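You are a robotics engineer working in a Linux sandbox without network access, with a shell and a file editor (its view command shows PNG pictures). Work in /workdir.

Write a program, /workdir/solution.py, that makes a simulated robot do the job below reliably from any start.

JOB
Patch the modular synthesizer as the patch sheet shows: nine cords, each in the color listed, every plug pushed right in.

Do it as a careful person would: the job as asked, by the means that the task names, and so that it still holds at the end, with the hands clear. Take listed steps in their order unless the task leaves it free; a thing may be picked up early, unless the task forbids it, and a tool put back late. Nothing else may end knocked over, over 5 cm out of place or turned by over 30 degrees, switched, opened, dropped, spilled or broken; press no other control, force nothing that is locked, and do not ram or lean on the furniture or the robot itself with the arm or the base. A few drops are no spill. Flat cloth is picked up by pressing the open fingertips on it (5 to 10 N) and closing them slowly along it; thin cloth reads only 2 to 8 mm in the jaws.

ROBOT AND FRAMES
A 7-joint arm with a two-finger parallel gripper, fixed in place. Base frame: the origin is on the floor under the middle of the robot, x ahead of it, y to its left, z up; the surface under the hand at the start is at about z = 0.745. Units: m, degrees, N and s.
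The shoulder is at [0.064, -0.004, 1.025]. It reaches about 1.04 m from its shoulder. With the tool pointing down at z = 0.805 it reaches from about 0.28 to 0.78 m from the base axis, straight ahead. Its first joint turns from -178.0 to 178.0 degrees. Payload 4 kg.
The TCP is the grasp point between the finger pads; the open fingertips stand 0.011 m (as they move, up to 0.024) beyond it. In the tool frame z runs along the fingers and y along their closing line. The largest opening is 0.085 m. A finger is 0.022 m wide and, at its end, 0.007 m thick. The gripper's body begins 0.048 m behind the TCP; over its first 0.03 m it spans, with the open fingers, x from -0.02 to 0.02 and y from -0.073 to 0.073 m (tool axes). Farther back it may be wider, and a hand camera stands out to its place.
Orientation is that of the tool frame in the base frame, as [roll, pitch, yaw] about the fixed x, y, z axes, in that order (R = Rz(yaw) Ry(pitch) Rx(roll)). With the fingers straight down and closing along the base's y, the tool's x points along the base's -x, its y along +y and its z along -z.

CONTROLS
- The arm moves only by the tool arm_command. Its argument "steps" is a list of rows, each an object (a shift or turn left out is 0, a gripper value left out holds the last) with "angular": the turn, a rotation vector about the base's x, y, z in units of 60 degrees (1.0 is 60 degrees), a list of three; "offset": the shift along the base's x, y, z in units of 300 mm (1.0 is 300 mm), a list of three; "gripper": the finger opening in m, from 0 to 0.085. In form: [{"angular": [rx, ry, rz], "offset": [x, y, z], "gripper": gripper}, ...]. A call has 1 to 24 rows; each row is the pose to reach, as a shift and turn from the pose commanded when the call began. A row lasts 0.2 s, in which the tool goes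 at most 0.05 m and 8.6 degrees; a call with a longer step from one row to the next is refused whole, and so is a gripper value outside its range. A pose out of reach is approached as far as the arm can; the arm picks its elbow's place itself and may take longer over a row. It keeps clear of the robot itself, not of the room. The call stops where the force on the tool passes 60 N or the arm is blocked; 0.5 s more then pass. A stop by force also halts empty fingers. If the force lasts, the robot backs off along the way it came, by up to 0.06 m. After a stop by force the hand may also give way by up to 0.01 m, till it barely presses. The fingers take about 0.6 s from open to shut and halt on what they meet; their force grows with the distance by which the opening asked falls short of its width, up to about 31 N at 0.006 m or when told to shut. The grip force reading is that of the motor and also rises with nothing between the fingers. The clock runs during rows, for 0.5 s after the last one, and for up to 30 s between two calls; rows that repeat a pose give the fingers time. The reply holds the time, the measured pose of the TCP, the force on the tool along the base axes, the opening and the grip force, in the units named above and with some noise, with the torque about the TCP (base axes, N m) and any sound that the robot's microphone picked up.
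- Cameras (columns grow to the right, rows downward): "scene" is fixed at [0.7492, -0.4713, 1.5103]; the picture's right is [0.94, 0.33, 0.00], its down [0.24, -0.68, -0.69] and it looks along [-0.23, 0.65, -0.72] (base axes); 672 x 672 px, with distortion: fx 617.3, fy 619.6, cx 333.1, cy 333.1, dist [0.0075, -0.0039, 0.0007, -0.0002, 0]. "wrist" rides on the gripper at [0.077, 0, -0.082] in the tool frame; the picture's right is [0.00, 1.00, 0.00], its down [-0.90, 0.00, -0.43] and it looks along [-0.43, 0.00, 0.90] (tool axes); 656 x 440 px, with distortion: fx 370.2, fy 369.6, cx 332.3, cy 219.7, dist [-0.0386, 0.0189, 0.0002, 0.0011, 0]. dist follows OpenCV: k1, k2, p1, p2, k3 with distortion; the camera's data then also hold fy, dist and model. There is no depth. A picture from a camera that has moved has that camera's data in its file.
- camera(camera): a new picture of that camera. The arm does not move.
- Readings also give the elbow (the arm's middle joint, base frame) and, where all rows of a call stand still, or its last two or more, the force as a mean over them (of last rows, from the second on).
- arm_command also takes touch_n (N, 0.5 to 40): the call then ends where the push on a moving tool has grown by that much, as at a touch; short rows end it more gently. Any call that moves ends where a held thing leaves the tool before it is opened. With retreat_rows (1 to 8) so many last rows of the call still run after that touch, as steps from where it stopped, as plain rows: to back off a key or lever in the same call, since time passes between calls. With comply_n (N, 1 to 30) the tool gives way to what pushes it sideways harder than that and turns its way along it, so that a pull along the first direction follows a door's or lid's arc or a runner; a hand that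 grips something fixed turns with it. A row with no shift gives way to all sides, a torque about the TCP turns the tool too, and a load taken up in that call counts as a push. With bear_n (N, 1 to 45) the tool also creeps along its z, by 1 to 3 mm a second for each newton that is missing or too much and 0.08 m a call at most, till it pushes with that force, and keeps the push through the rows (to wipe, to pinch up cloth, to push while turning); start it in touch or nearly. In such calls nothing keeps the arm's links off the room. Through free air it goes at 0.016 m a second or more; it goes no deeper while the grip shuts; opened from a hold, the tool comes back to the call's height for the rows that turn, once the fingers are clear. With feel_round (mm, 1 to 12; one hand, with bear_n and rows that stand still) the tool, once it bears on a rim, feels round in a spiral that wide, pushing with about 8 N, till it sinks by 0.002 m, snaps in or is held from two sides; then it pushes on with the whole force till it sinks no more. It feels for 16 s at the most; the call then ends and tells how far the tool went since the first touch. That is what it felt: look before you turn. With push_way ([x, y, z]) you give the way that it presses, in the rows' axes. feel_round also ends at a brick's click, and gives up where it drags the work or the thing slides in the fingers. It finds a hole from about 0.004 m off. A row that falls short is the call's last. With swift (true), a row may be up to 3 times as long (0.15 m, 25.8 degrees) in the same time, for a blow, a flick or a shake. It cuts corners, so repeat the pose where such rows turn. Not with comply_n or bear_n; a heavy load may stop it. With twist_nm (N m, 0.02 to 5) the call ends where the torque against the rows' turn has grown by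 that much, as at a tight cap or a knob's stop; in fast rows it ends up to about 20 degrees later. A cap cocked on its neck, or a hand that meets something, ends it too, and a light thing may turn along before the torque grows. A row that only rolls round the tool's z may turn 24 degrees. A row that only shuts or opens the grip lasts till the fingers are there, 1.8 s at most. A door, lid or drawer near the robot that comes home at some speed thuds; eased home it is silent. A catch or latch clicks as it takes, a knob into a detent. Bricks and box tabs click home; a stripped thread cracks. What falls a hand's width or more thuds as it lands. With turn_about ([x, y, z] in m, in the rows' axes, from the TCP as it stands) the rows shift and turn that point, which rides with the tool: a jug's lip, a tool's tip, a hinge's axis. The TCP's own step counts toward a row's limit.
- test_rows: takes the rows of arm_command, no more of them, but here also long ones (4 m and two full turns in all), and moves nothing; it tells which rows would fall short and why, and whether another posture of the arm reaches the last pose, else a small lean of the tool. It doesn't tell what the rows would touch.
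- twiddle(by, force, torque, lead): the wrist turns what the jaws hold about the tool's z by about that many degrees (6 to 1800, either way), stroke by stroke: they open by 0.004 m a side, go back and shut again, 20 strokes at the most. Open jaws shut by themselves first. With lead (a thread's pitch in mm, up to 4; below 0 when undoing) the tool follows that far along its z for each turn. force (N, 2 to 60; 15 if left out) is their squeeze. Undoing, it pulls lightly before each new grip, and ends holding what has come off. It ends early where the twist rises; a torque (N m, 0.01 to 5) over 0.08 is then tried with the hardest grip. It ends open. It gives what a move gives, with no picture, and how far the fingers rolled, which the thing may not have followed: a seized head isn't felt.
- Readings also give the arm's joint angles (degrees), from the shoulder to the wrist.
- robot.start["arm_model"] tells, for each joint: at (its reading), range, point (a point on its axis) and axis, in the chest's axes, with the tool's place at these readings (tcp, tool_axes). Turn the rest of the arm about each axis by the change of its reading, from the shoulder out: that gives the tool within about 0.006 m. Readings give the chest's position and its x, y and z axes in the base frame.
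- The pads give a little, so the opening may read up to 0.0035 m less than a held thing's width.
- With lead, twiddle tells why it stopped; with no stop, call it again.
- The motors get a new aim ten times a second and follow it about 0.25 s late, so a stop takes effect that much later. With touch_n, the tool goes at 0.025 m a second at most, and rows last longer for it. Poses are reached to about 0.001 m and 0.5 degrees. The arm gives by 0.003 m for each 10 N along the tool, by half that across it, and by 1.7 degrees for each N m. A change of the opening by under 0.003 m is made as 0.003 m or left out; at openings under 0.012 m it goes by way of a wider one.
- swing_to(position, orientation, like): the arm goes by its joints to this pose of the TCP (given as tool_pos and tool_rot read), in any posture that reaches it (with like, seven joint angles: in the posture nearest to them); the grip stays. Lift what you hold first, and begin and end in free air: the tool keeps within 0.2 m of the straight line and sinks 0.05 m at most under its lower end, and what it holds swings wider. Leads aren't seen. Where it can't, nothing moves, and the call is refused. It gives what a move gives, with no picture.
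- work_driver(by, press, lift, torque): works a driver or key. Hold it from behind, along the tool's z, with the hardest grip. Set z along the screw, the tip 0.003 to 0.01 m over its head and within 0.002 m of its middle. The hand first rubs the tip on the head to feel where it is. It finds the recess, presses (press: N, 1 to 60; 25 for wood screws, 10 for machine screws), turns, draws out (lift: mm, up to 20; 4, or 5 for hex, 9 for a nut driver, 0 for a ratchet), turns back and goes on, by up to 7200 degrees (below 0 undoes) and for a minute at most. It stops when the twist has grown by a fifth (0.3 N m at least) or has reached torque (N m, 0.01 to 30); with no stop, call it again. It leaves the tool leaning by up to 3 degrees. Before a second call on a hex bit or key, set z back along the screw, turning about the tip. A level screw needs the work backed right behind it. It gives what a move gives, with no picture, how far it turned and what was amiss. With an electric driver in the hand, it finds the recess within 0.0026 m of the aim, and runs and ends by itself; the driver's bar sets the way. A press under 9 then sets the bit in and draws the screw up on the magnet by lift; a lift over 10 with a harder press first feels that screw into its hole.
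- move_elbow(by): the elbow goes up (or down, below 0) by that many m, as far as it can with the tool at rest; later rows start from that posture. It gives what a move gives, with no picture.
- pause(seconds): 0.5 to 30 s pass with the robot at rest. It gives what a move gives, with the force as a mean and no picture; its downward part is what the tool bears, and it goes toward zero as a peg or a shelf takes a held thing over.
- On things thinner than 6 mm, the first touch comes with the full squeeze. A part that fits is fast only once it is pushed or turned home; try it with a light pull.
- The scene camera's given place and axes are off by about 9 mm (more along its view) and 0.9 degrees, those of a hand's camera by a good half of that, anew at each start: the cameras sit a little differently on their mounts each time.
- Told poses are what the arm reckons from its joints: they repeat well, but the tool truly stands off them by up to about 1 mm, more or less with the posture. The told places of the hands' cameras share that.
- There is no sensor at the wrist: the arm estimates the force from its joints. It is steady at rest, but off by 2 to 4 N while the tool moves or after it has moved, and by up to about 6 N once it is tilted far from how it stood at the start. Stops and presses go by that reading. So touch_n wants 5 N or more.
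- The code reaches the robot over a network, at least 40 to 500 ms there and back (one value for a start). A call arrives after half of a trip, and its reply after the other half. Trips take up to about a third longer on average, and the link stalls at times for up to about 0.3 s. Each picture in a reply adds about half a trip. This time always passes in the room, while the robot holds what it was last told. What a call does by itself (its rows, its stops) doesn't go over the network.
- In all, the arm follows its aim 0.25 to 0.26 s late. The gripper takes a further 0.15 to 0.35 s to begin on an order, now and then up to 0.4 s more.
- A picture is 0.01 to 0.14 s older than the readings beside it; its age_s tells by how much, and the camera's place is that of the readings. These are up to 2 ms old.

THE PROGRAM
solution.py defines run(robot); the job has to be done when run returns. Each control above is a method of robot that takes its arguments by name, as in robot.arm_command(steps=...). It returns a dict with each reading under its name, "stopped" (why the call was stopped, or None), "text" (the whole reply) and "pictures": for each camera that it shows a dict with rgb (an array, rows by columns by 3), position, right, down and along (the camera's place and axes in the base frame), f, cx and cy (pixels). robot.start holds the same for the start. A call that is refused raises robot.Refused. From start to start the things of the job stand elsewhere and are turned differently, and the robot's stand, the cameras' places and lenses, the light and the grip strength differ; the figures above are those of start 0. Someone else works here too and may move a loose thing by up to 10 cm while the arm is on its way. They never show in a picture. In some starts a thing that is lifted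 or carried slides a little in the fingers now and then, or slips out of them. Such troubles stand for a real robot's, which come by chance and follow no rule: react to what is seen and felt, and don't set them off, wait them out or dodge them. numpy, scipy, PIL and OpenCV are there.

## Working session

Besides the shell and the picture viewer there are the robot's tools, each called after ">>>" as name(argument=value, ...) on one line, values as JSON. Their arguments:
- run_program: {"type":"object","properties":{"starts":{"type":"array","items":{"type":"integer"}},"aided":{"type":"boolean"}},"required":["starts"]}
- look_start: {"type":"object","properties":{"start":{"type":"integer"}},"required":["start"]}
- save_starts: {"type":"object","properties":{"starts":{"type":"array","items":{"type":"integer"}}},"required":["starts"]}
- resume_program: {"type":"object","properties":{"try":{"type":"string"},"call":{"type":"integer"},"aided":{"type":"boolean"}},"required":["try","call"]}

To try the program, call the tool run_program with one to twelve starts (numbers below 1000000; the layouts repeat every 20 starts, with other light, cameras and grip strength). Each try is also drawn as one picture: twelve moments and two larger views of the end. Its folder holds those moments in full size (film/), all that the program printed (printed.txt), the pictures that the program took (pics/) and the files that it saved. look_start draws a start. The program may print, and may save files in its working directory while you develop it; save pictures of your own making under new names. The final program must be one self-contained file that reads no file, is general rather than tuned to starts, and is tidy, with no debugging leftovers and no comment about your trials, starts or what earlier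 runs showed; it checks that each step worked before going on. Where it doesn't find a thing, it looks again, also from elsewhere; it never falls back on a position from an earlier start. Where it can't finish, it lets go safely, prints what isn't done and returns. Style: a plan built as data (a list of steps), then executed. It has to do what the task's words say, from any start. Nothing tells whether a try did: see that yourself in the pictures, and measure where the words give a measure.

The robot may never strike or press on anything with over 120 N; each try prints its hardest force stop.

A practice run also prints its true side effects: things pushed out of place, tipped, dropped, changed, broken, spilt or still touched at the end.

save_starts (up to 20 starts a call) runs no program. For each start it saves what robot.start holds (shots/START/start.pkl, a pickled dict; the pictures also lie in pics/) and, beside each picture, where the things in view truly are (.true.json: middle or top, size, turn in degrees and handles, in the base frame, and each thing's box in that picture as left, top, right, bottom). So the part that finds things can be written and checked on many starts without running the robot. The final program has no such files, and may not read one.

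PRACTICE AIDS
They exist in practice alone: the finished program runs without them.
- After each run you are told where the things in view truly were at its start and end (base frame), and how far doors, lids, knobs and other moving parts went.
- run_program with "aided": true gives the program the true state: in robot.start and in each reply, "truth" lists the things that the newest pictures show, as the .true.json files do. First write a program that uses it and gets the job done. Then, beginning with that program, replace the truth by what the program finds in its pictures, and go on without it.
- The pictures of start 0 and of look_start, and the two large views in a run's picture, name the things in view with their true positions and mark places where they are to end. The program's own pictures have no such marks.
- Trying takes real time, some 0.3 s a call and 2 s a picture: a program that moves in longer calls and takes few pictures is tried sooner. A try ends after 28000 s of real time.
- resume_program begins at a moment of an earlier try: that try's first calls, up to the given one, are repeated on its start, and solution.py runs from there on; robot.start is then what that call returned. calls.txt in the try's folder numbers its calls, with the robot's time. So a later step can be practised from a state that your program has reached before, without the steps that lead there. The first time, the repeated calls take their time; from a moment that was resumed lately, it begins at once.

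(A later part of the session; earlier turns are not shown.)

>>> run_program(starts=[82,87,92,96,97,81,84,88,93,86])

```text
start 82: the program ran to its end; ended at 1855 s after 1066 calls; force stops 0; side effects: none; picture: runs/020_start82/film.png
truly, at the start (base frame, m): yellow synth cord middle [0.14, 0.385, 0.748]; yellow synth plug middle [0.217, 0.328, 0.75], turned 66.0 degrees; yellow synth plug middle [0.233, 0.36, 0.75], turned 65.0 degrees; yellow synth cord middle [0.408, 0.259, 0.748]; yellow synth plug middle [0.468, 0.184, 0.75], turned 51.0 degrees; yellow synth plug middle [0.491, 0.211, 0.75], turned 50.0 degrees; yellow synth cord middle [0.817, -0.095, 0.748]; yellow synth plug middle [0.733, -0.048, 0.75], turned 50.0 degrees; yellow synth plug middle [0.756, -0.02, 0.75], turned -136.0 degrees; blue synth cord middle [0.285, 0.229, 0.748]; blue synth plug middle [0.335, 0.147, 0.75], turned -139.0 degrees; blue synth plug middle [0.362, 0.171, 0.75], turned 42.0 degrees; blue synth cord middle [0.724, -0.182, 0.748]; blue synth plug middle [0.665, -0.107, 0.75], turned 29.0 degrees; blue synth plug middle [0.697, -0.09, 0.75], turned 27.0 degrees; blue synth cord middle [0.319, 0.52, 0.748]
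truly, at the end (base frame, m): yellow synth cord middle [0.465, 0.414, 0.867]; yellow synth plug middle [0.459, 0.381, 0.805], turned -138.0 degrees; yellow synth plug middle [0.49, 0.356, 0.805], turned -3.0 degrees; yellow synth cord middle [0.568, 0.282, 0.823]; yellow synth plug middle [0.512, 0.339, 0.805], turned -116.0 degrees; yellow synth plug middle [0.628, 0.248, 0.805], turned -68.0 degrees; yellow synth cord middle [0.508, 0.32, 0.828]; yellow synth plug middle [0.533, 0.323, 0.805], turned 56.0 degrees; yellow synth plug middle [0.435, 0.351, 0.806], turned 18.0 degrees; blue synth cord middle [0.609, 0.255, 0.826]; blue synth plug middle [0.554, 0.306, 0.805], turned -110.0 degrees; blue synth plug middle [0.681, 0.206, 0.805], turned -65.0 degrees; blue synth cord middle [0.537, 0.332, 0.888]; blue synth plug middle [0.575, 0.289, 0.805], turned 61.0 degrees; blue synth plug middle [0.478, 0.318, 0.805], turned 77.0 degrees; blue synth cord middle [0.665, 0.206, 0.874]
join CLOCK: BAR and WOBBLE: RESET in yellow: a cord had to be laid clear first
all nine cords are patched

start 87: the program ran to its end; ended at 2861 s after 1989 calls; force stops 0; side effects: none; picture: runs/020_start87/film.png
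truly, at the start (base frame, m): yellow synth cord middle [0.163, 0.472, 0.748]; yellow synth plug middle [0.224, 0.398, 0.75], turned 52.0 degrees; yellow synth plug middle [0.247, 0.426, 0.75], turned 51.0 degrees; yellow synth cord middle [0.362, 0.455, 0.748]; yellow synth plug middle [0.404, 0.369, 0.75], turned 39.0 degrees; yellow synth plug middle [0.433, 0.39, 0.75], turned 37.0 degrees; yellow synth cord middle [0.711, 0.008, 0.749]; yellow synth plug middle [0.654, 0.085, 0.75], turned 24.0 degrees; yellow synth plug middle [0.685, 0.1, 0.75], turned 25.0 degrees; blue synth cord middle [0.267, 0.337, 0.748]; blue synth plug middle [0.337, 0.272, 0.75], turned -123.0 degrees; blue synth plug middle [0.357, 0.302, 0.75], turned 58.0 degrees; blue synth cord middle [0.725, -0.038, 0.748]; blue synth plug middle [0.629, -0.035, 0.75], turned 75.0 degrees; blue synth plug middle [0.638, 0.002, 0.751], turned -67.0 degrees; blue synth cord middle [0.313, 0.703, 0.748]
truly, at the end (base frame, m): yellow synth cord middle [0.582, 0.435, 0.855]; yellow synth plug middle [0.607, 0.359, 0.805], turned -130.0 degrees; yellow synth plug middle [0.505, 0.466, 0.805], turned -141.0 degrees; yellow synth cord middle [0.499, 0.519, 0.889]; yellow synth plug middle [0.458, 0.515, 0.806], turned -124.0 degrees; yellow synth plug middle [0.486, 0.485, 0.805], turned -136.0 degrees; yellow synth cord middle [0.498, 0.451, 0.832]; yellow synth plug middle [0.431, 0.489, 0.805], turned 51.0 degrees; yellow synth plug middle [0.524, 0.446, 0.805], turned -3.0 degrees; blue synth cord middle [0.587, 0.367, 0.83]; blue synth plug middle [0.542, 0.427, 0.806], turned -128.0 degrees; blue synth plug middle [0.654, 0.31, 0.805], turned -92.0 degrees; blue synth cord middle [0.529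, 0.461, 0.87]; blue synth plug middle [0.468, 0.45, 0.806], turned -172.0 degrees; blue synth plug middle [0.561, 0.407, 0.806], turned -16.0 degrees; blue synth cord middle [0.646, 0.325, 0.868]
join TONE: RAMP and FILTER: IN in red: the free end had to be laid out anew
join SHAPE: OUT and LEVEL: GAIN in blue: a cord had to be laid clear first
join STEPS: PITCH and TONE: PITCH in blue: no blue cord can be taken
join STEPS: PITCH and TONE: PITCH in blue: no blue cord can be taken
join STEPS: PITCH and TONE: PITCH in blue: no blue cord can be taken
join STEPS: PITCH and TONE: PITCH in blue: no blue cord can be taken
join STEPS: PITCH and TONE: PITCH in blue: no blue cord can be taken
join STEPS: PITCH and TONE: PITCH in blue: no blue cord can be taken
join STEPS: PITCH and TONE: PITCH in blue: no blue cord can be taken
join STEPS: PITCH and TONE: PITCH in blue: no blue cord can be taken
join STEPS: PITCH and TONE: PITCH in blue: no blue cord can be taken
join STEPS: PITCH and TONE: PITCH in blue: no blue cord can be taken
join STEPS: PITCH and TONE: PITCH in blue: no blue cord can be taken
join STEPS: PITCH and TONE: PITCH in blue: no blue cord can be taken
join STEPS: PITCH and TONE: PITCH in blue: a cord had to be laid clear first
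join STEPS: PITCH and TONE: PITCH in blue: the lead is no longer where it was
join LEVEL: OUT and MAIN: IN in red: a cord had to be laid clear first
join STEPS: PITCH and TONE: PITCH in blue: a cord had to be laid clear first
join STEPS: PITCH and TONE: PITCH in blue: a cord had to be laid clear first
join STEPS: PITCH and TONE: PITCH in blue: the cord had to be laid anew
all nine cords are patched

start 92: the program ran to its end; ended at 2028 s after 1261 calls; force stops 0; side effects: none; picture: runs/020_start92/film.png
truly, at the start (base frame, m): yellow synth cord middle [0.167, 0.406, 0.748]; yellow synth plug middle [0.25, 0.358, 0.75], turned 73.0 degrees; yellow synth plug middle [0.262, 0.392, 0.75], turned 72.0 degrees; yellow synth cord middle [0.362, 0.335, 0.748]; yellow synth plug middle [0.42, 0.259, 0.75], turned 50.0 degrees; yellow synth plug middle [0.444, 0.286, 0.75], turned 49.0 degrees; yellow synth cord middle [0.903, 0.049, 0.748]; yellow synth plug middle [0.811, 0.078, 0.75], turned 62.0 degrees; yellow synth plug middle [0.828, 0.11, 0.75], turned -124.0 degrees; blue synth cord middle [0.323, 0.261, 0.748]; blue synth plug middle [0.37, 0.177, 0.75], turned -141.0 degrees; blue synth plug middle [0.397, 0.2, 0.75], turned 40.0 degrees; blue synth cord middle [0.745, -0.045, 0.748]; blue synth plug middle [0.65, -0.036, 0.75], turned 76.0 degrees; blue synth plug middle [0.66, -0.002, 0.75], turned 74.0 degrees; blue synth cord middle [0.376, 0.655, 0.748]
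truly, at the end (base frame, m): yellow synth cord middle [0.538, 0.342, 0.825]; yellow synth plug middle [0.502, 0.409, 0.805], turned -121.0 degrees; yellow synth plug middle [0.605, 0.301, 0.805], turned -84.0 degrees; yellow synth cord middle [0.495, 0.484, 0.861]; yellow synth plug middle [0.456, 0.457, 0.805], turned -168.0 degrees; yellow synth plug middle [0.484, 0.428, 0.805], turned -9.0 degrees; yellow synth cord middle [0.493, 0.447, 0.86]; yellow synth plug middle [0.428, 0.431, 0.806], turned -1.0 degrees; yellow synth plug middle [0.521, 0.389, 0.805], turned -1.0 degrees; blue synth cord middle [0.614, 0.327, 0.867]; blue synth plug middle [0.652, 0.253, 0.805], turned -130.0 degrees; blue synth plug middle [0.54, 0.37, 0.805], turned -141.0 degrees; blue synth cord middle [0.532, 0.405, 0.863]; blue synth plug middle [0.466, 0.392, 0.805], turned 64.0 degrees; blue synth plug middle [0.558, 0.35, 0.805], turned 16.0 degrees; blue synth cord middle [0.636, 0.264, 0.875]
join CLOCK: BAR and WOBBLE: RESET in yellow: a cord had to be laid clear first
join LEVEL: OUT and MAIN: IN in red: a cord had to be laid clear first
all nine cords are patched

start 96: the program ran to its end; ended at 1753 s after 1427 calls; force stops 0; side effects: none; picture: runs/020_start96/film.png
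truly, at the start (base frame, m): yellow synth cord middle [0.19, 0.455, 0.747]; yellow synth plug middle [0.242, 0.375, 0.75], turned 47.0 degrees; yellow synth plug middle [0.268, 0.4, 0.75], turned 145.0 degrees; yellow synth cord middle [0.432, 0.435, 0.748]; yellow synth plug middle [0.473, 0.349, 0.75], turned 38.0 degrees; yellow synth plug middle [0.502, 0.37, 0.75], turned 37.0 degrees; yellow synth cord middle [0.861, 0.015, 0.748]; yellow synth plug middle [0.788, 0.078, 0.75], turned 39.0 degrees; yellow synth plug middle [0.817, 0.1, 0.75], turned -148.0 degrees; blue synth cord middle [0.331, 0.361, 0.747]; blue synth plug middle [0.397, 0.295, 0.75], turned -125.0 degrees; blue synth plug middle [0.418, 0.325, 0.75], turned 54.0 degrees; blue synth cord middle [0.748, -0.044, 0.748]; blue synth plug middle [0.661, -0.002, 0.75], turned 56.0 degrees; blue synth plug middle [0.683, 0.027, 0.75], turned 54.0 degrees; blue synth cord middle [0.332, 0.628, 0.748]
truly, at the end (base frame, m): yellow synth cord middle [0.586, 0.388, 0.828]; yellow synth plug middle [0.565, 0.456, 0.805], turned -132.0 degrees; yellow synth plug middle [0.667, 0.348, 0.805], turned 26.0 degrees; yellow synth cord middle [0.576, 0.503, 0.878]; yellow synth plug middle [0.519, 0.505, 0.805], turned -137.0 degrees; yellow synth plug middle [0.547, 0.475, 0.806], turned -134.0 degrees; yellow synth cord middle [0.553, 0.494, 0.869]; yellow synth plug middle [0.491, 0.479, 0.805], turned 26.0 degrees; yellow synth plug middle [0.584, 0.436, 0.805], turned -14.0 degrees; blue synth cord middle [0.661, 0.369, 0.839]; blue synth plug middle [0.714, 0.299, 0.805], turned -131.0 degrees; blue synth plug middle [0.602, 0.417, 0.805], turned -140.0 degrees; blue synth cord middle [0.698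, 0.269, 0.824]; blue synth plug middle [0.64, 0.322, 0.806], turned 39.0 degrees; blue synth plug middle [0.751, 0.26, 0.805], turned -20.0 degrees; blue synth cord middle [0.579, 0.453, 0.87]
join STEPS: GATE and SHAPE: GATE in yellow: the arm could not carry the plug all the way
join CLOCK: BAR and WOBBLE: RESET in yellow: a cord had to be laid clear first
join CLOCK: BAR and WOBBLE: RESET in yellow: a cord had to be laid clear first
join LEVEL: OUT and MAIN: IN in red: a cord had to be laid clear first
join LEVEL: OUT and MAIN: IN in red: the fingers did not get hold
join LEVEL: OUT and MAIN: IN in red: a cord had to be laid clear first
all nine cords are patched

start 97: the program ran to its end; ended at 1629 s after 1097 calls; force stops 0; side effects: none; picture: runs/020_start97/film.png
truly, at the start (base frame, m): yellow synth cord middle [0.207, 0.629, 0.748]; yellow synth plug middle [0.256, 0.546, 0.75], turned 45.0 degrees; yellow synth plug middle [0.283, 0.57, 0.75], turned 44.0 degrees; yellow synth cord middle [0.443, 0.435, 0.748]; yellow synth plug middle [0.453, 0.34, 0.75], turned 19.0 degrees; yellow synth plug middle [0.488, 0.35, 0.75], turned 17.0 degrees; yellow synth cord middle [0.778, 0.084, 0.748]; yellow synth plug middle [0.683, 0.098, 0.75], turned 71.0 degrees; yellow synth plug middle [0.695, 0.132, 0.75], turned -30.0 degrees; blue synth cord middle [0.365, 0.354, 0.748]; blue synth plug middle [0.394, 0.262, 0.75], turned -153.0 degrees; blue synth plug middle [0.426, 0.279, 0.75], turned 28.0 degrees; blue synth cord middle [0.691, -0.047, 0.748]; blue synth plug middle [0.62, 0.017, 0.75], turned 40.0 degrees; blue synth plug middle [0.648, 0.039, 0.75], turned 38.0 degrees; blue synth cord middle [0.309, 0.651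, 0.748]
truly, at the end (base frame, m): yellow synth cord middle [0.588, 0.411, 0.83]; yellow synth plug middle [0.55, 0.465, 0.805], turned -136.0 degrees; yellow synth plug middle [0.649, 0.355, 0.805], turned -95.0 degrees; yellow synth cord middle [0.535, 0.496, 0.868]; yellow synth plug middle [0.476, 0.49, 0.805], turned -152.0 degrees; yellow synth plug middle [0.568, 0.445, 0.805], turned -30.0 degrees; yellow synth cord middle [0.548, 0.535, 0.868]; yellow synth plug middle [0.505, 0.515, 0.805], turned 26.0 degrees; yellow synth plug middle [0.532, 0.486, 0.805], turned 3.0 degrees; blue synth cord middle [0.66, 0.382, 0.865]; blue synth plug middle [0.695, 0.306, 0.805], turned -113.0 degrees; blue synth plug middle [0.586, 0.425, 0.805], turned -142.0 degrees; blue synth cord middle [0.703, 0.306, 0.834]; blue synth plug middle [0.621, 0.33, 0.805], turned 45.0 degrees; blue synth plug middle [0.731, 0.265, 0.805], turned -24.0 degrees; blue synth cord middle [0.559, 0.466, 0.87]
join CLOCK: BAR and WOBBLE: RESET in yellow: a cord had to be laid clear first
all nine cords are patched

start 81: the program ran to its end; ended at 2136 s after 1609 calls; force stops 0; side effects: none; picture: runs/020_start81/film.png
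truly, at the start (base frame, m): yellow synth cord middle [0.235, 0.468, 0.748]; yellow synth plug middle [0.284, 0.386, 0.75], turned 43.0 degrees; yellow synth plug middle [0.311, 0.409, 0.75], turned 42.0 degrees; yellow synth cord middle [0.496, 0.387, 0.748]; yellow synth plug middle [0.504, 0.292, 0.75], turned 16.0 degrees; yellow synth plug middle [0.539, 0.302, 0.75], turned -160.0 degrees; yellow synth cord middle [0.892, 0.015, 0.748]; yellow synth plug middle [0.846, 0.099, 0.75], turned 18.0 degrees; yellow synth plug middle [0.88, 0.11, 0.75], turned -169.0 degrees; blue synth cord middle [0.366, 0.309, 0.748]; blue synth plug middle [0.421, 0.23, 0.75], turned -135.0 degrees; blue synth plug middle [0.446, 0.256, 0.75], turned 46.0 degrees; blue synth cord middle [0.785, -0.031, 0.747]; blue synth plug middle [0.71, 0.027, 0.75], turned 62.0 degrees; blue synth plug middle [0.737, 0.051, 0.75], turned 101.0 degrees; blue synth cord middle [0.422, 0.644, 0.748]
truly, at the end (base frame, m): yellow synth cord middle [0.575, 0.501, 0.863]; yellow synth plug middle [0.549, 0.47, 0.805], turned -166.0 degrees; yellow synth plug middle [0.576, 0.44, 0.805], turned -24.0 degrees; yellow synth cord middle [0.663, 0.376, 0.886]; yellow synth plug middle [0.594, 0.419, 0.806], turned -143.0 degrees; yellow synth plug middle [0.692, 0.308, 0.805], turned -142.0 degrees; yellow synth cord middle [0.591, 0.445, 0.867]; yellow synth plug middle [0.611, 0.399, 0.805], turned -122.0 degrees; blue synth cord middle [0.675, 0.322, 0.831]; blue synth plug middle [0.629, 0.379, 0.806], turned -130.0 degrees; blue synth plug middle [0.737, 0.258, 0.805], turned -98.0 degrees; blue synth cord middle [0.617, 0.403, 0.89]; blue synth plug middle [0.647, 0.359, 0.805], turned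 34.0 degrees; blue synth plug middle [0.556, 0.404, 0.806], turned 43.0 degrees; blue synth cord middle [0.696, 0.255, 0.864]; blue synth plug middle [0.664, 0.283, 0.806], turned -109.0 degrees
join TONE: RAMP and FILTER: IN in red: the cord had to be laid anew
join STEPS: GATE and SHAPE: GATE in yellow: a cord had to be laid clear first
join CLOCK: BAR and WOBBLE: RESET in yellow: a cord had to be laid clear first
join CLOCK: BAR and WOBBLE: RESET in yellow: a cord had to be laid clear first
join CLOCK: BAR and WOBBLE: RESET in yellow: a cord had to be laid clear first
join STEPS: PITCH and TONE: PITCH in blue: a cord had to be laid clear first
all nine cords are patched

start 84: the program ran to its end; ended at 2574 s after 1783 calls; force stops 0; side effects: none; picture: runs/020_start84/film.png
truly, at the start (base frame, m): yellow synth cord middle [0.218, 0.408, 0.747]; yellow synth plug middle [0.304, 0.365, 0.75], turned 151.0 degrees; yellow synth plug middle [0.314, 0.399, 0.75], turned 75.0 degrees; yellow synth cord middle [0.474, 0.361, 0.748]; yellow synth plug middle [0.507, 0.271, 0.75], turned 33.0 degrees; yellow synth plug middle [0.538, 0.289, 0.75], turned 31.0 degrees; yellow synth cord middle [0.839, -0.009, 0.748]; yellow synth plug middle [0.75, 0.027, 0.75], turned 58.0 degrees; yellow synth plug middle [0.769, 0.058, 0.75], turned -129.0 degrees; blue synth cord middle [0.351, 0.317, 0.747]; blue synth plug middle [0.387, 0.23, 0.75], turned -143.0 degrees; blue synth plug middle [0.416, 0.252, 0.75], turned 36.0 degrees; blue synth cord middle [0.644, 0.013, 0.748]; blue synth plug middle [0.562, 0.064, 0.75], turned 49.0 degrees; blue synth plug middle [0.587, 0.09, 0.75], turned 47.0 degrees; blue synth cord middle [0.448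, 0.665, 0.748]
truly, at the end (base frame, m): yellow synth cord middle [0.665, 0.396, 0.87]; yellow synth plug middle [0.694, 0.324, 0.805], turned -129.0 degrees; yellow synth plug middle [0.598, 0.436, 0.805], turned -135.0 degrees; yellow synth cord middle [0.579, 0.519, 0.861]; yellow synth plug middle [0.554, 0.488, 0.805], turned -174.0 degrees; yellow synth plug middle [0.58, 0.457, 0.805], turned -17.0 degrees; yellow synth cord middle [0.578, 0.477, 0.87]; yellow synth plug middle [0.615, 0.416, 0.806], turned 143.0 degrees; yellow synth plug middle [0.525, 0.463, 0.806], turned 16.0 degrees; blue synth cord middle [0.66, 0.325, 0.829]; blue synth plug middle [0.633, 0.396, 0.806], turned -136.0 degrees; blue synth plug middle [0.737, 0.272, 0.805], turned -72.0 degrees; blue synth cord middle [0.721, 0.244, 0.824]; blue synth plug middle [0.665, 0.299, 0.805], turned 37.0 degrees; blue synth plug middle [0.773, 0.231, 0.806], turned -7.0 degrees; blue synth cord middle [0.625, 0.414, 0.89]
join CLOCK: BAR and WOBBLE: RESET in yellow: a cord had to be laid clear first
join CLOCK: BAR and WOBBLE: RESET in yellow: a cord had to be laid clear first
join CLOCK: BAR and WOBBLE: RESET in yellow: the plug is no longer where it was
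join STEPS: PITCH and TONE: PITCH in blue: a cord had to be laid clear first
join STEPS: PITCH and TONE: PITCH in blue: a cord had to be laid clear first
join LEVEL: OUT and MAIN: IN in red: a cord had to be laid clear first
all nine cords are patched

start 88: the program ran to its end; ended at 1839 s after 1345 calls; force stops 0; side effects: none; picture: runs/020_start88/film.png
truly, at the start (base frame, m): yellow synth cord middle [0.266, 0.522, 0.748]; yellow synth plug middle [0.314, 0.439, 0.75], turned 44.0 degrees; yellow synth plug middle [0.341, 0.462, 0.75], turned 44.0 degrees; yellow synth cord middle [0.43, 0.374, 0.747]; yellow synth plug middle [0.461, 0.305, 0.75], turned 20.0 degrees; yellow synth plug middle [0.495, 0.317, 0.75], turned 20.0 degrees; yellow synth cord middle [0.811, -0.033, 0.748]; yellow synth plug middle [0.744, 0.035, 0.75], turned 34.0 degrees; yellow synth plug middle [0.774, 0.055, 0.75], turned -153.0 degrees; blue synth cord middle [0.401, 0.289, 0.748]; blue synth plug middle [0.456, 0.21, 0.75], turned -136.0 degrees; blue synth plug middle [0.481, 0.236, 0.75], turned 46.0 degrees; blue synth cord middle [0.729, -0.104, 0.748]; blue synth plug middle [0.685, -0.019, 0.75], turned 25.0 degrees; blue synth plug middle [0.72, -0.009, 0.75], turned -165.0 degrees; blue synth cord middle [0.409, 0.625, 0.748]
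truly, at the end (base frame, m): yellow synth cord middle [0.559, 0.464, 0.865]; yellow synth plug middle [0.542, 0.432, 0.805], turned -165.0 degrees; yellow synth plug middle [0.57, 0.403, 0.806], turned -14.0 degrees; yellow synth cord middle [0.58, 0.392, 0.857]; yellow synth plug middle [0.608, 0.365, 0.805], turned -122.0 degrees; yellow synth plug middle [0.515, 0.405, 0.805], turned -140.0 degrees; yellow synth cord middle [0.631, 0.306, 0.816]; yellow synth plug middle [0.589, 0.384, 0.805], turned 34.0 degrees; yellow synth plug middle [0.694, 0.278, 0.805], turned 11.0 degrees; blue synth cord middle [0.663, 0.283, 0.83]; blue synth plug middle [0.627, 0.345, 0.806], turned -129.0 degrees; blue synth plug middle [0.741, 0.23, 0.806], turned -58.0 degrees; blue synth cord middle [0.726, 0.2, 0.823]; blue synth plug middle [0.667, 0.251, 0.805], turned 43.0 degrees; blue synth plug middle [0.779, 0.192, 0.805], turned -16.0 degrees; blue synth cord middle [0.608, 0.386, 0.862]
join STEPS: GATE and SHAPE: GATE in yellow: a cord had to be laid clear first
join CLOCK: BAR and WOBBLE: RESET in yellow: a cord had to be laid clear first
all nine cords are patched

start 93: the program ran to its end; ended at 2253 s after 1438 calls; force stops 0; side effects: none; picture: runs/020_start93/film.png
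truly, at the start (base frame, m): yellow synth cord middle [0.467, 0.238, 0.748]; yellow synth plug middle [0.478, 0.145, 0.75], turned -170.0 degrees; yellow synth plug middle [0.433, 0.155, 0.75], turned -139.0 degrees; yellow synth cord middle [0.554, 0.119, 0.749]; yellow synth plug middle [0.552, 0.022, 0.75], turned 0.0 degrees; yellow synth plug middle [0.585, 0.03, 0.75], turned 7.0 degrees; yellow synth cord middle [0.603, -0.514, 0.748]; yellow synth plug middle [0.638, -0.424, 0.75], turned -32.0 degrees; yellow synth plug middle [0.669, -0.443, 0.75], turned 142.0 degrees; blue synth cord middle [0.509, 0.112, 0.749]; blue synth plug middle [0.469, 0.023, 0.75], turned 164.0 degrees; blue synth plug middle [0.501, 0.017, 0.75], turned -17.0 degrees; blue synth cord middle [0.479, -0.485, 0.748]; blue synth plug middle [0.459, -0.391, 0.75], turned 3.0 degrees; blue synth plug middle [0.495, -0.39, 0.75], turned 2.0 degrees; blue synth cord middle [0.626, 0.26, 0.749]
truly, at the end (base frame, m): yellow synth cord middle [0.721, -0.076, 0.881]; yellow synth plug middle [0.687, -0.006, 0.806], turned 174.0 degrees; yellow synth plug middle [0.693, -0.154, 0.805], turned 172.0 degrees; yellow synth cord middle [0.719, 0.072, 0.868]; yellow synth plug middle [0.684, 0.061, 0.806], turned 162.0 degrees; yellow synth plug middle [0.686, 0.021, 0.805], turned -46.0 degrees; yellow synth cord middle [0.689, -0.004, 0.833]; yellow synth plug middle [0.646, 0.06, 0.806], turned -9.0 degrees; yellow synth plug middle [0.688, -0.033, 0.805], turned -68.0 degrees; blue synth cord middle [0.701, -0.053, 0.834]; blue synth plug middle [0.69, -0.087, 0.805], turned 116.0 degrees; blue synth plug middle [0.649, 0.006, 0.805], turned -167.0 degrees; blue synth cord middle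 [0.722, -0.141, 0.827]; blue synth plug middle [0.689, -0.06, 0.806], turned 7.0 degrees; blue synth plug middle [0.696, -0.222, 0.805], turned -27.0 degrees; blue synth cord middle [0.714, -0.205, 0.859]
join STEPS: GATE and SHAPE: GATE in yellow: the free end had to be laid out anew
join CLOCK: BAR and WOBBLE: RESET in yellow: a cord had to be laid clear first
join STEPS: PITCH and TONE: PITCH in blue: a cord had to be laid clear first
all nine cords are patched

start 86: the program ran to its end; ended at 1840 s after 1333 calls; force stops 0; side effects: none; picture: runs/020_start86/film.png
truly, at the start (base frame, m): yellow synth cord middle [0.186, 0.324, 0.748]; yellow synth plug middle [0.242, 0.246, 0.75], turned 49.0 degrees; yellow synth plug middle [0.267, 0.272, 0.75], turned 47.0 degrees; yellow synth cord middle [0.328, 0.295, 0.749]; yellow synth plug middle [0.39, 0.222, 0.75], turned -129.0 degrees; yellow synth plug middle [0.412, 0.25, 0.75], turned -103.0 degrees; yellow synth cord middle [0.873, -0.041, 0.748]; yellow synth plug middle [0.787, 0.003, 0.75], turned 53.0 degrees; yellow synth plug middle [0.809, 0.031, 0.75], turned -134.0 degrees; blue synth cord middle [0.412, 0.254, 0.748]; blue synth plug middle [0.469, 0.177, 0.75], turned -135.0 degrees; blue synth plug middle [0.494, 0.203, 0.75], turned 48.0 degrees; blue synth cord middle [0.717, -0.1, 0.748]; blue synth plug middle [0.622, -0.087, 0.75], turned 74.0 degrees; blue synth plug middle [0.633, -0.053, 0.75], turned 72.0 degrees; blue synth cord middle [0.261, 0.482, 0.748]
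truly, at the end (base frame, m): yellow synth cord middle [0.578, 0.264, 0.82]; yellow synth plug middle [0.533, 0.336, 0.806], turned -121.0 degrees; yellow synth plug middle [0.636, 0.229, 0.805], turned -94.0 degrees; yellow synth cord middle [0.524, 0.407, 0.832]; yellow synth plug middle [0.486, 0.385, 0.805], turned -146.0 degrees; yellow synth plug middle [0.514, 0.356, 0.805], turned -132.0 degrees; yellow synth cord middle [0.53, 0.327, 0.834]; yellow synth plug middle [0.459, 0.359, 0.806], turned 9.0 degrees; yellow synth plug middle [0.552, 0.317, 0.805], turned -37.0 degrees; blue synth cord middle [0.605, 0.236, 0.829]; blue synth plug middle [0.57, 0.297, 0.806], turned -132.0 degrees; blue synth plug middle [0.682, 0.18, 0.806], turned -93.0 degrees; blue synth cord middle [0.687, 0.203, 0.853]; blue synth plug middle [0.608, 0.202, 0.806], turned 39.0 degrees; blue synth plug middle [0.719, 0.141, 0.806], turned 33.0 degrees; blue synth cord middle [0.552, 0.339, 0.861]
join CLOCK: BEAT and STEPS: CLOCK in yellow: the plug gives way in the fingers
join CLOCK: BAR and WOBBLE: RESET in yellow: a cord had to be laid clear first
join CLOCK: BAR and WOBBLE: RESET in yellow: the arm could not carry the plug all the way
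all nine cords are patched
```

```bash
cd /workdir/dev; cat endv.py; cat rep.sh; ./rep.sh 020 2>&1 | head -120
```

```text
import sys,glob,cv2,numpy as np
run=int(sys.argv[1]); starts=sys.argv[2:]
ims=[]
for s in starts:
    d=f'/workdir/runs/{run:03d}_start{s}'
    fs=sorted(f for f in glob.glob(d+'/d/*.png') if not f.endswith('s.png'))[-3:]
    row=[cv2.imread(f) for f in fs]
    cv2.putText(row[0],s,(5,25),0,.8,(255,255,255),2)
    ims.append(np.hstack(row))
cv2.imwrite('/workdir/v/a.png',np.vstack(ims))
#!/bin/bash
# rep.sh run [pattern]
for d in /workdir/runs/$(printf %03d $1)_start*; do echo "== ${d##*_}"; grep -E "${2:-^(TROUBLE|RESULT|SEAT)}" $d/log.txt | tr -s ' ' | cut -c1-${W:-150}; tail -n 3 $d/printed.txt | grep -v "^done" | cut -c1-200; done
== start0
```

```bash
cd /workdir/dev; ./rep.sh 20 '^(TROUBLE|RESULT.*NO SNAP|RESULT2|UNPLUG|PANEL)' 2>&1 | head -150; python endv.py 20 82 87 92 96
```

```text
== start81
UNPLUG TONE: RAMP 0.0091 0.018
TROUBLE the cord had to be laid anew 
TROUBLE a cord had to be laid clear first 
TROUBLE a cord had to be laid clear first 
TROUBLE a cord had to be laid clear first 
TROUBLE a cord had to be laid clear first 
RESULT LEVEL: GAIN NO SNAP (1.8, 0) load 20.2 surface 0.0015
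RESULT2 LEVEL: GAIN snap load 19.0 0.0067 0.0067
TROUBLE a cord had to be laid clear first 
join CLOCK: BAR and WOBBLE: RESET in yellow: a cord had to be laid clear first
join STEPS: PITCH and TONE: PITCH in blue: a cord had to be laid clear first
all nine cords are patched
== start82
TROUBLE a cord had to be laid clear first 
RESULT TONE: PITCH NO SNAP (1.8, 0) load 22.2 surface 0.0003
RESULT2 TONE: PITCH snap load 21.2 0.0065 0.0065
RESULT MAIN: IN NO SNAP (0, 0) load 20.1 surface None
RESULT2 MAIN: IN snap load 15.0 0.0065 0.0065
join CLOCK: BAR and WOBBLE: RESET in yellow: a cord had to be laid clear first
all nine cords are patched
== start84
RESULT STEPS: GATE NO SNAP (0, 0) load 20.5 surface None
RESULT2 STEPS: GATE snap load 14.3 0.0061 0.0064
RESULT LEVEL: IN NO SNAP (0, 0) load 18.9 surface None
RESULT2 LEVEL: IN snap load 16.2 0.0061 0.0064
TROUBLE a cord had to be laid clear first 
TROUBLE a cord had to be laid clear first 
TROUBLE the plug is no longer where it was 
RESULT WOBBLE: RESET NO SNAP (1.8, 0) load 19.4 surface 0.0006
RESULT2 WOBBLE: RESET snap load 13.8 0.0061 0.0061
RESULT SHAPE: OUT NO SNAP (0, 0) load 20.5 surface None
RESULT2 SHAPE: OUT snap load 20.1 0.0067 0.0067
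TROUBLE a cord had to be laid clear first 
TROUBLE a cord had to be laid clear first 
TROUBLE a cord had to be laid clear first 
RESULT LEVEL: OUT NO SNAP (0, 0) load 21.0 surface None
RESULT2 LEVEL: OUT snap load 9.4 0.0067 0.0067
join STEPS: PITCH and TONE: PITCH in blue: a cord had to be laid clear first
join LEVEL: OUT and MAIN: IN in red: a cord had to be laid clear first
all nine cords are patched
== start86
TROUBLE the plug gives way in the fingers 
RESULT SHAPE: GATE NO SNAP (0, 0) load 22.0 surface None
RESULT2 SHAPE: GATE snap load 11.1 0.0065 0.0065
RESULT FILTER: OUT NO SNAP (1.8, 0) load 20.8 surface 0.0019
RESULT2 FILTER: OUT snap load 17.7 0.0065 0.0065
TROUBLE a cord had to be laid clear first 
TROUBLE the arm could not carry the plug all the way 
RESULT CLOCK: BAR NO SNAP (0, 0) load 21.5 surface None
RESULT2 CLOCK: BAR snap load 18.0 0.0065 0.0065
RESULT WOBBLE: RESET NO SNAP (1.8, 0) load 20.6 surface 0.0022
RESULT2 WOBBLE: RESET snap load 18.5 0.0065 0.0065
RESULT SHAPE: OUT NO SNAP (0, 0) load 21.9 surface None
RESULT2 SHAPE: OUT snap load 14.7 0.0068 0.0068
join CLOCK: BAR and WOBBLE: RESET in yellow: a cord had to be laid clear first
join CLOCK: BAR and WOBBLE: RESET in yellow: the arm could not carry the plug all the way
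all nine cords are patched
== start87
RESULT CLOCK: BEAT NO SNAP (1.8, 0) load 20.4 surface 0.0016
RESULT2 CLOCK: BEAT snap load 19.6 0.0064 0.0067
RESULT TONE: RAMP NO SNAP (0, 0) load 20.7 surface None
RESULT2 TONE: RAMP snap load 14.3 0.0056 0.0056
TROUBLE the free end had to be laid out anew 
RESULT FILTER: SWEEP NO SNAP (-1.8, 0) load 21.2 surface -0.0006
RESULT2 FILTER: SWEEP snap load 18.2 0.0067 0.0073
TROUBLE a cord had to be laid clear first 
RESULT LEVEL: GAIN NO SNAP (3.6, 0) load 21.8 surface -0.0002
RESULT2 LEVEL: GAIN snap load 13.9 0.0067 0.0067
TROUBLE no blue cord can be taken 
TROUBLE no blue cord can be taken 
TROUBLE no blue cord can be taken 
TROUBLE no blue cord can be taken 
TROUBLE no blue cord can be taken 
TROUBLE no blue cord can be taken 
TROUBLE no blue cord can be taken 
TROUBLE no blue cord can be taken 
TROUBLE no blue cord can be taken 
TROUBLE no blue cord can be taken 
TROUBLE no blue cord can be taken 
TROUBLE no blue cord can be taken 
TROUBLE a cord had to be laid clear first 
TROUBLE the lead is no longer where it was 
TROUBLE a cord had to be laid clear first 
RESULT LEVEL: OUT NO SNAP (0, 0) load 20.2 surface None
RESULT2 LEVEL: OUT snap load 17.5 0.0064 0.0064
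TROUBLE a cord had to be laid clear first 
TROUBLE a cord had to be laid clear first 
UNPLUG STEPS: PITCH 0.0092 0.0183
TROUBLE the cord had to be laid anew 
join STEPS: PITCH and TONE: PITCH in blue: a cord had to be laid clear first
join STEPS: PITCH and TONE: PITCH in blue: the cord had to be laid anew
all nine cords are patched
== start88
RESULT TONE: RAMP NO SNAP (0, 0) load 20.4 surface None
RESULT2 TONE: RAMP snap load 15.3 0.0067 0.0067
RESULT FILTER: IN NO SNAP (0, 0) load 20.6 surface None
RESULT2 FILTER: IN snap load 15.6 0.0064 0.0064
TROUBLE a cord had to be laid clear first 
RESULT STEPS: GATE NO SNAP (0, 0) load 13.6 surface None
RESULT2 STEPS: GATE snap load 16.9 0.0067 0.0067
RESULT SHAPE: GATE NO SNAP (0, 0) load 21.1 surface None
RESULT2 SHAPE: GATE snap load 18.7 0.0067 0.0067
RESULT LEVEL: IN NO SNAP (0, 0) load 21.9 surface None
RESULT2 LEVEL: IN snap load 19.9 0.0067 0.0072
TROUBLE a cord had to be laid clear first 
RESULT LEVEL: OUT NO SNAP (0, 0) load 22.5 surface None
RESULT2 LEVEL: OUT snap load 14.4 0.0061 0.0064
join STEPS: GATE and SHAPE: GATE in yellow: a cord had to be laid clear first
join CLOCK: BAR and WOBBLE: RESET in yellow: a cord had to be laid clear first
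all nine cords are patched
== start92
TROUBLE a cord had to be laid clear first 
RESULT SHAPE: OUT NO SNAP (1.8, 0) load 21.8 surface 0.0006
RESULT2 SHAPE: OUT snap load 18.4 0.0067 0.0067
TROUBLE a cord had to be laid clear first 
RESULT LEVEL: OUT NO SNAP (0, 0) load 21.8 surface None
RESULT2 LEVEL: OUT snap load 15.3 0.006 0.006
join CLOCK: BAR and WOBBLE: RESET in yellow: a cord had to be laid clear first
join LEVEL: OUT and MAIN: IN in red: a cord had to be laid clear first
all nine cords are patched
== start93
TROUBLE the free end had to be laid out anew 
TROUBLE a cord had to be laid clear first 
RESULT SHAPE: OUT NO SNAP (0, 0) load 20.2 surface None
RESULT2 SHAPE: OUT snap load 10.9 0.006 0.006
TROUBLE a cord had to be laid clear first 
join CLOCK: BAR and WOBBLE: RESET in yellow: a cord had to be laid clear first
join STEPS: PITCH and TONE: PITCH in blue: a cord had to be laid clear first
all nine cords are patched
== start96
TROUBLE the arm could not carry the plug all the way 
TROUBLE a cord had to be laid clear first 
TROUBLE a cord had to be laid clear first 
RESULT CLOCK: BAR NO SNAP (0, 0) load 20.5 surface None
RESULT2 CLOCK: BAR snap load 19.2 0.0063 0.0063
RESULT TONE: PITCH NO SNAP (0, 0) load 20.1 surface None
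RESULT2 TONE: PITCH NO SNAP load 43.3 0.0069 0.0073
TROUBLE a cord had to be laid clear first 
TROUBLE the fingers did not get hold 
TROUBLE a cord had to be laid clear first 
join LEVEL: OUT and MAIN: IN in red: the fingers did not get hold
join LEVEL: OUT and MAIN: IN in red: a cord had to be laid clear first
all nine cords are patched
== start97
TROUBLE a cord had to be laid clear first 
join CLOCK: BAR and WOBBLE: RESET in yellow: a cord had to be laid clear first
all nine cords are patched
```

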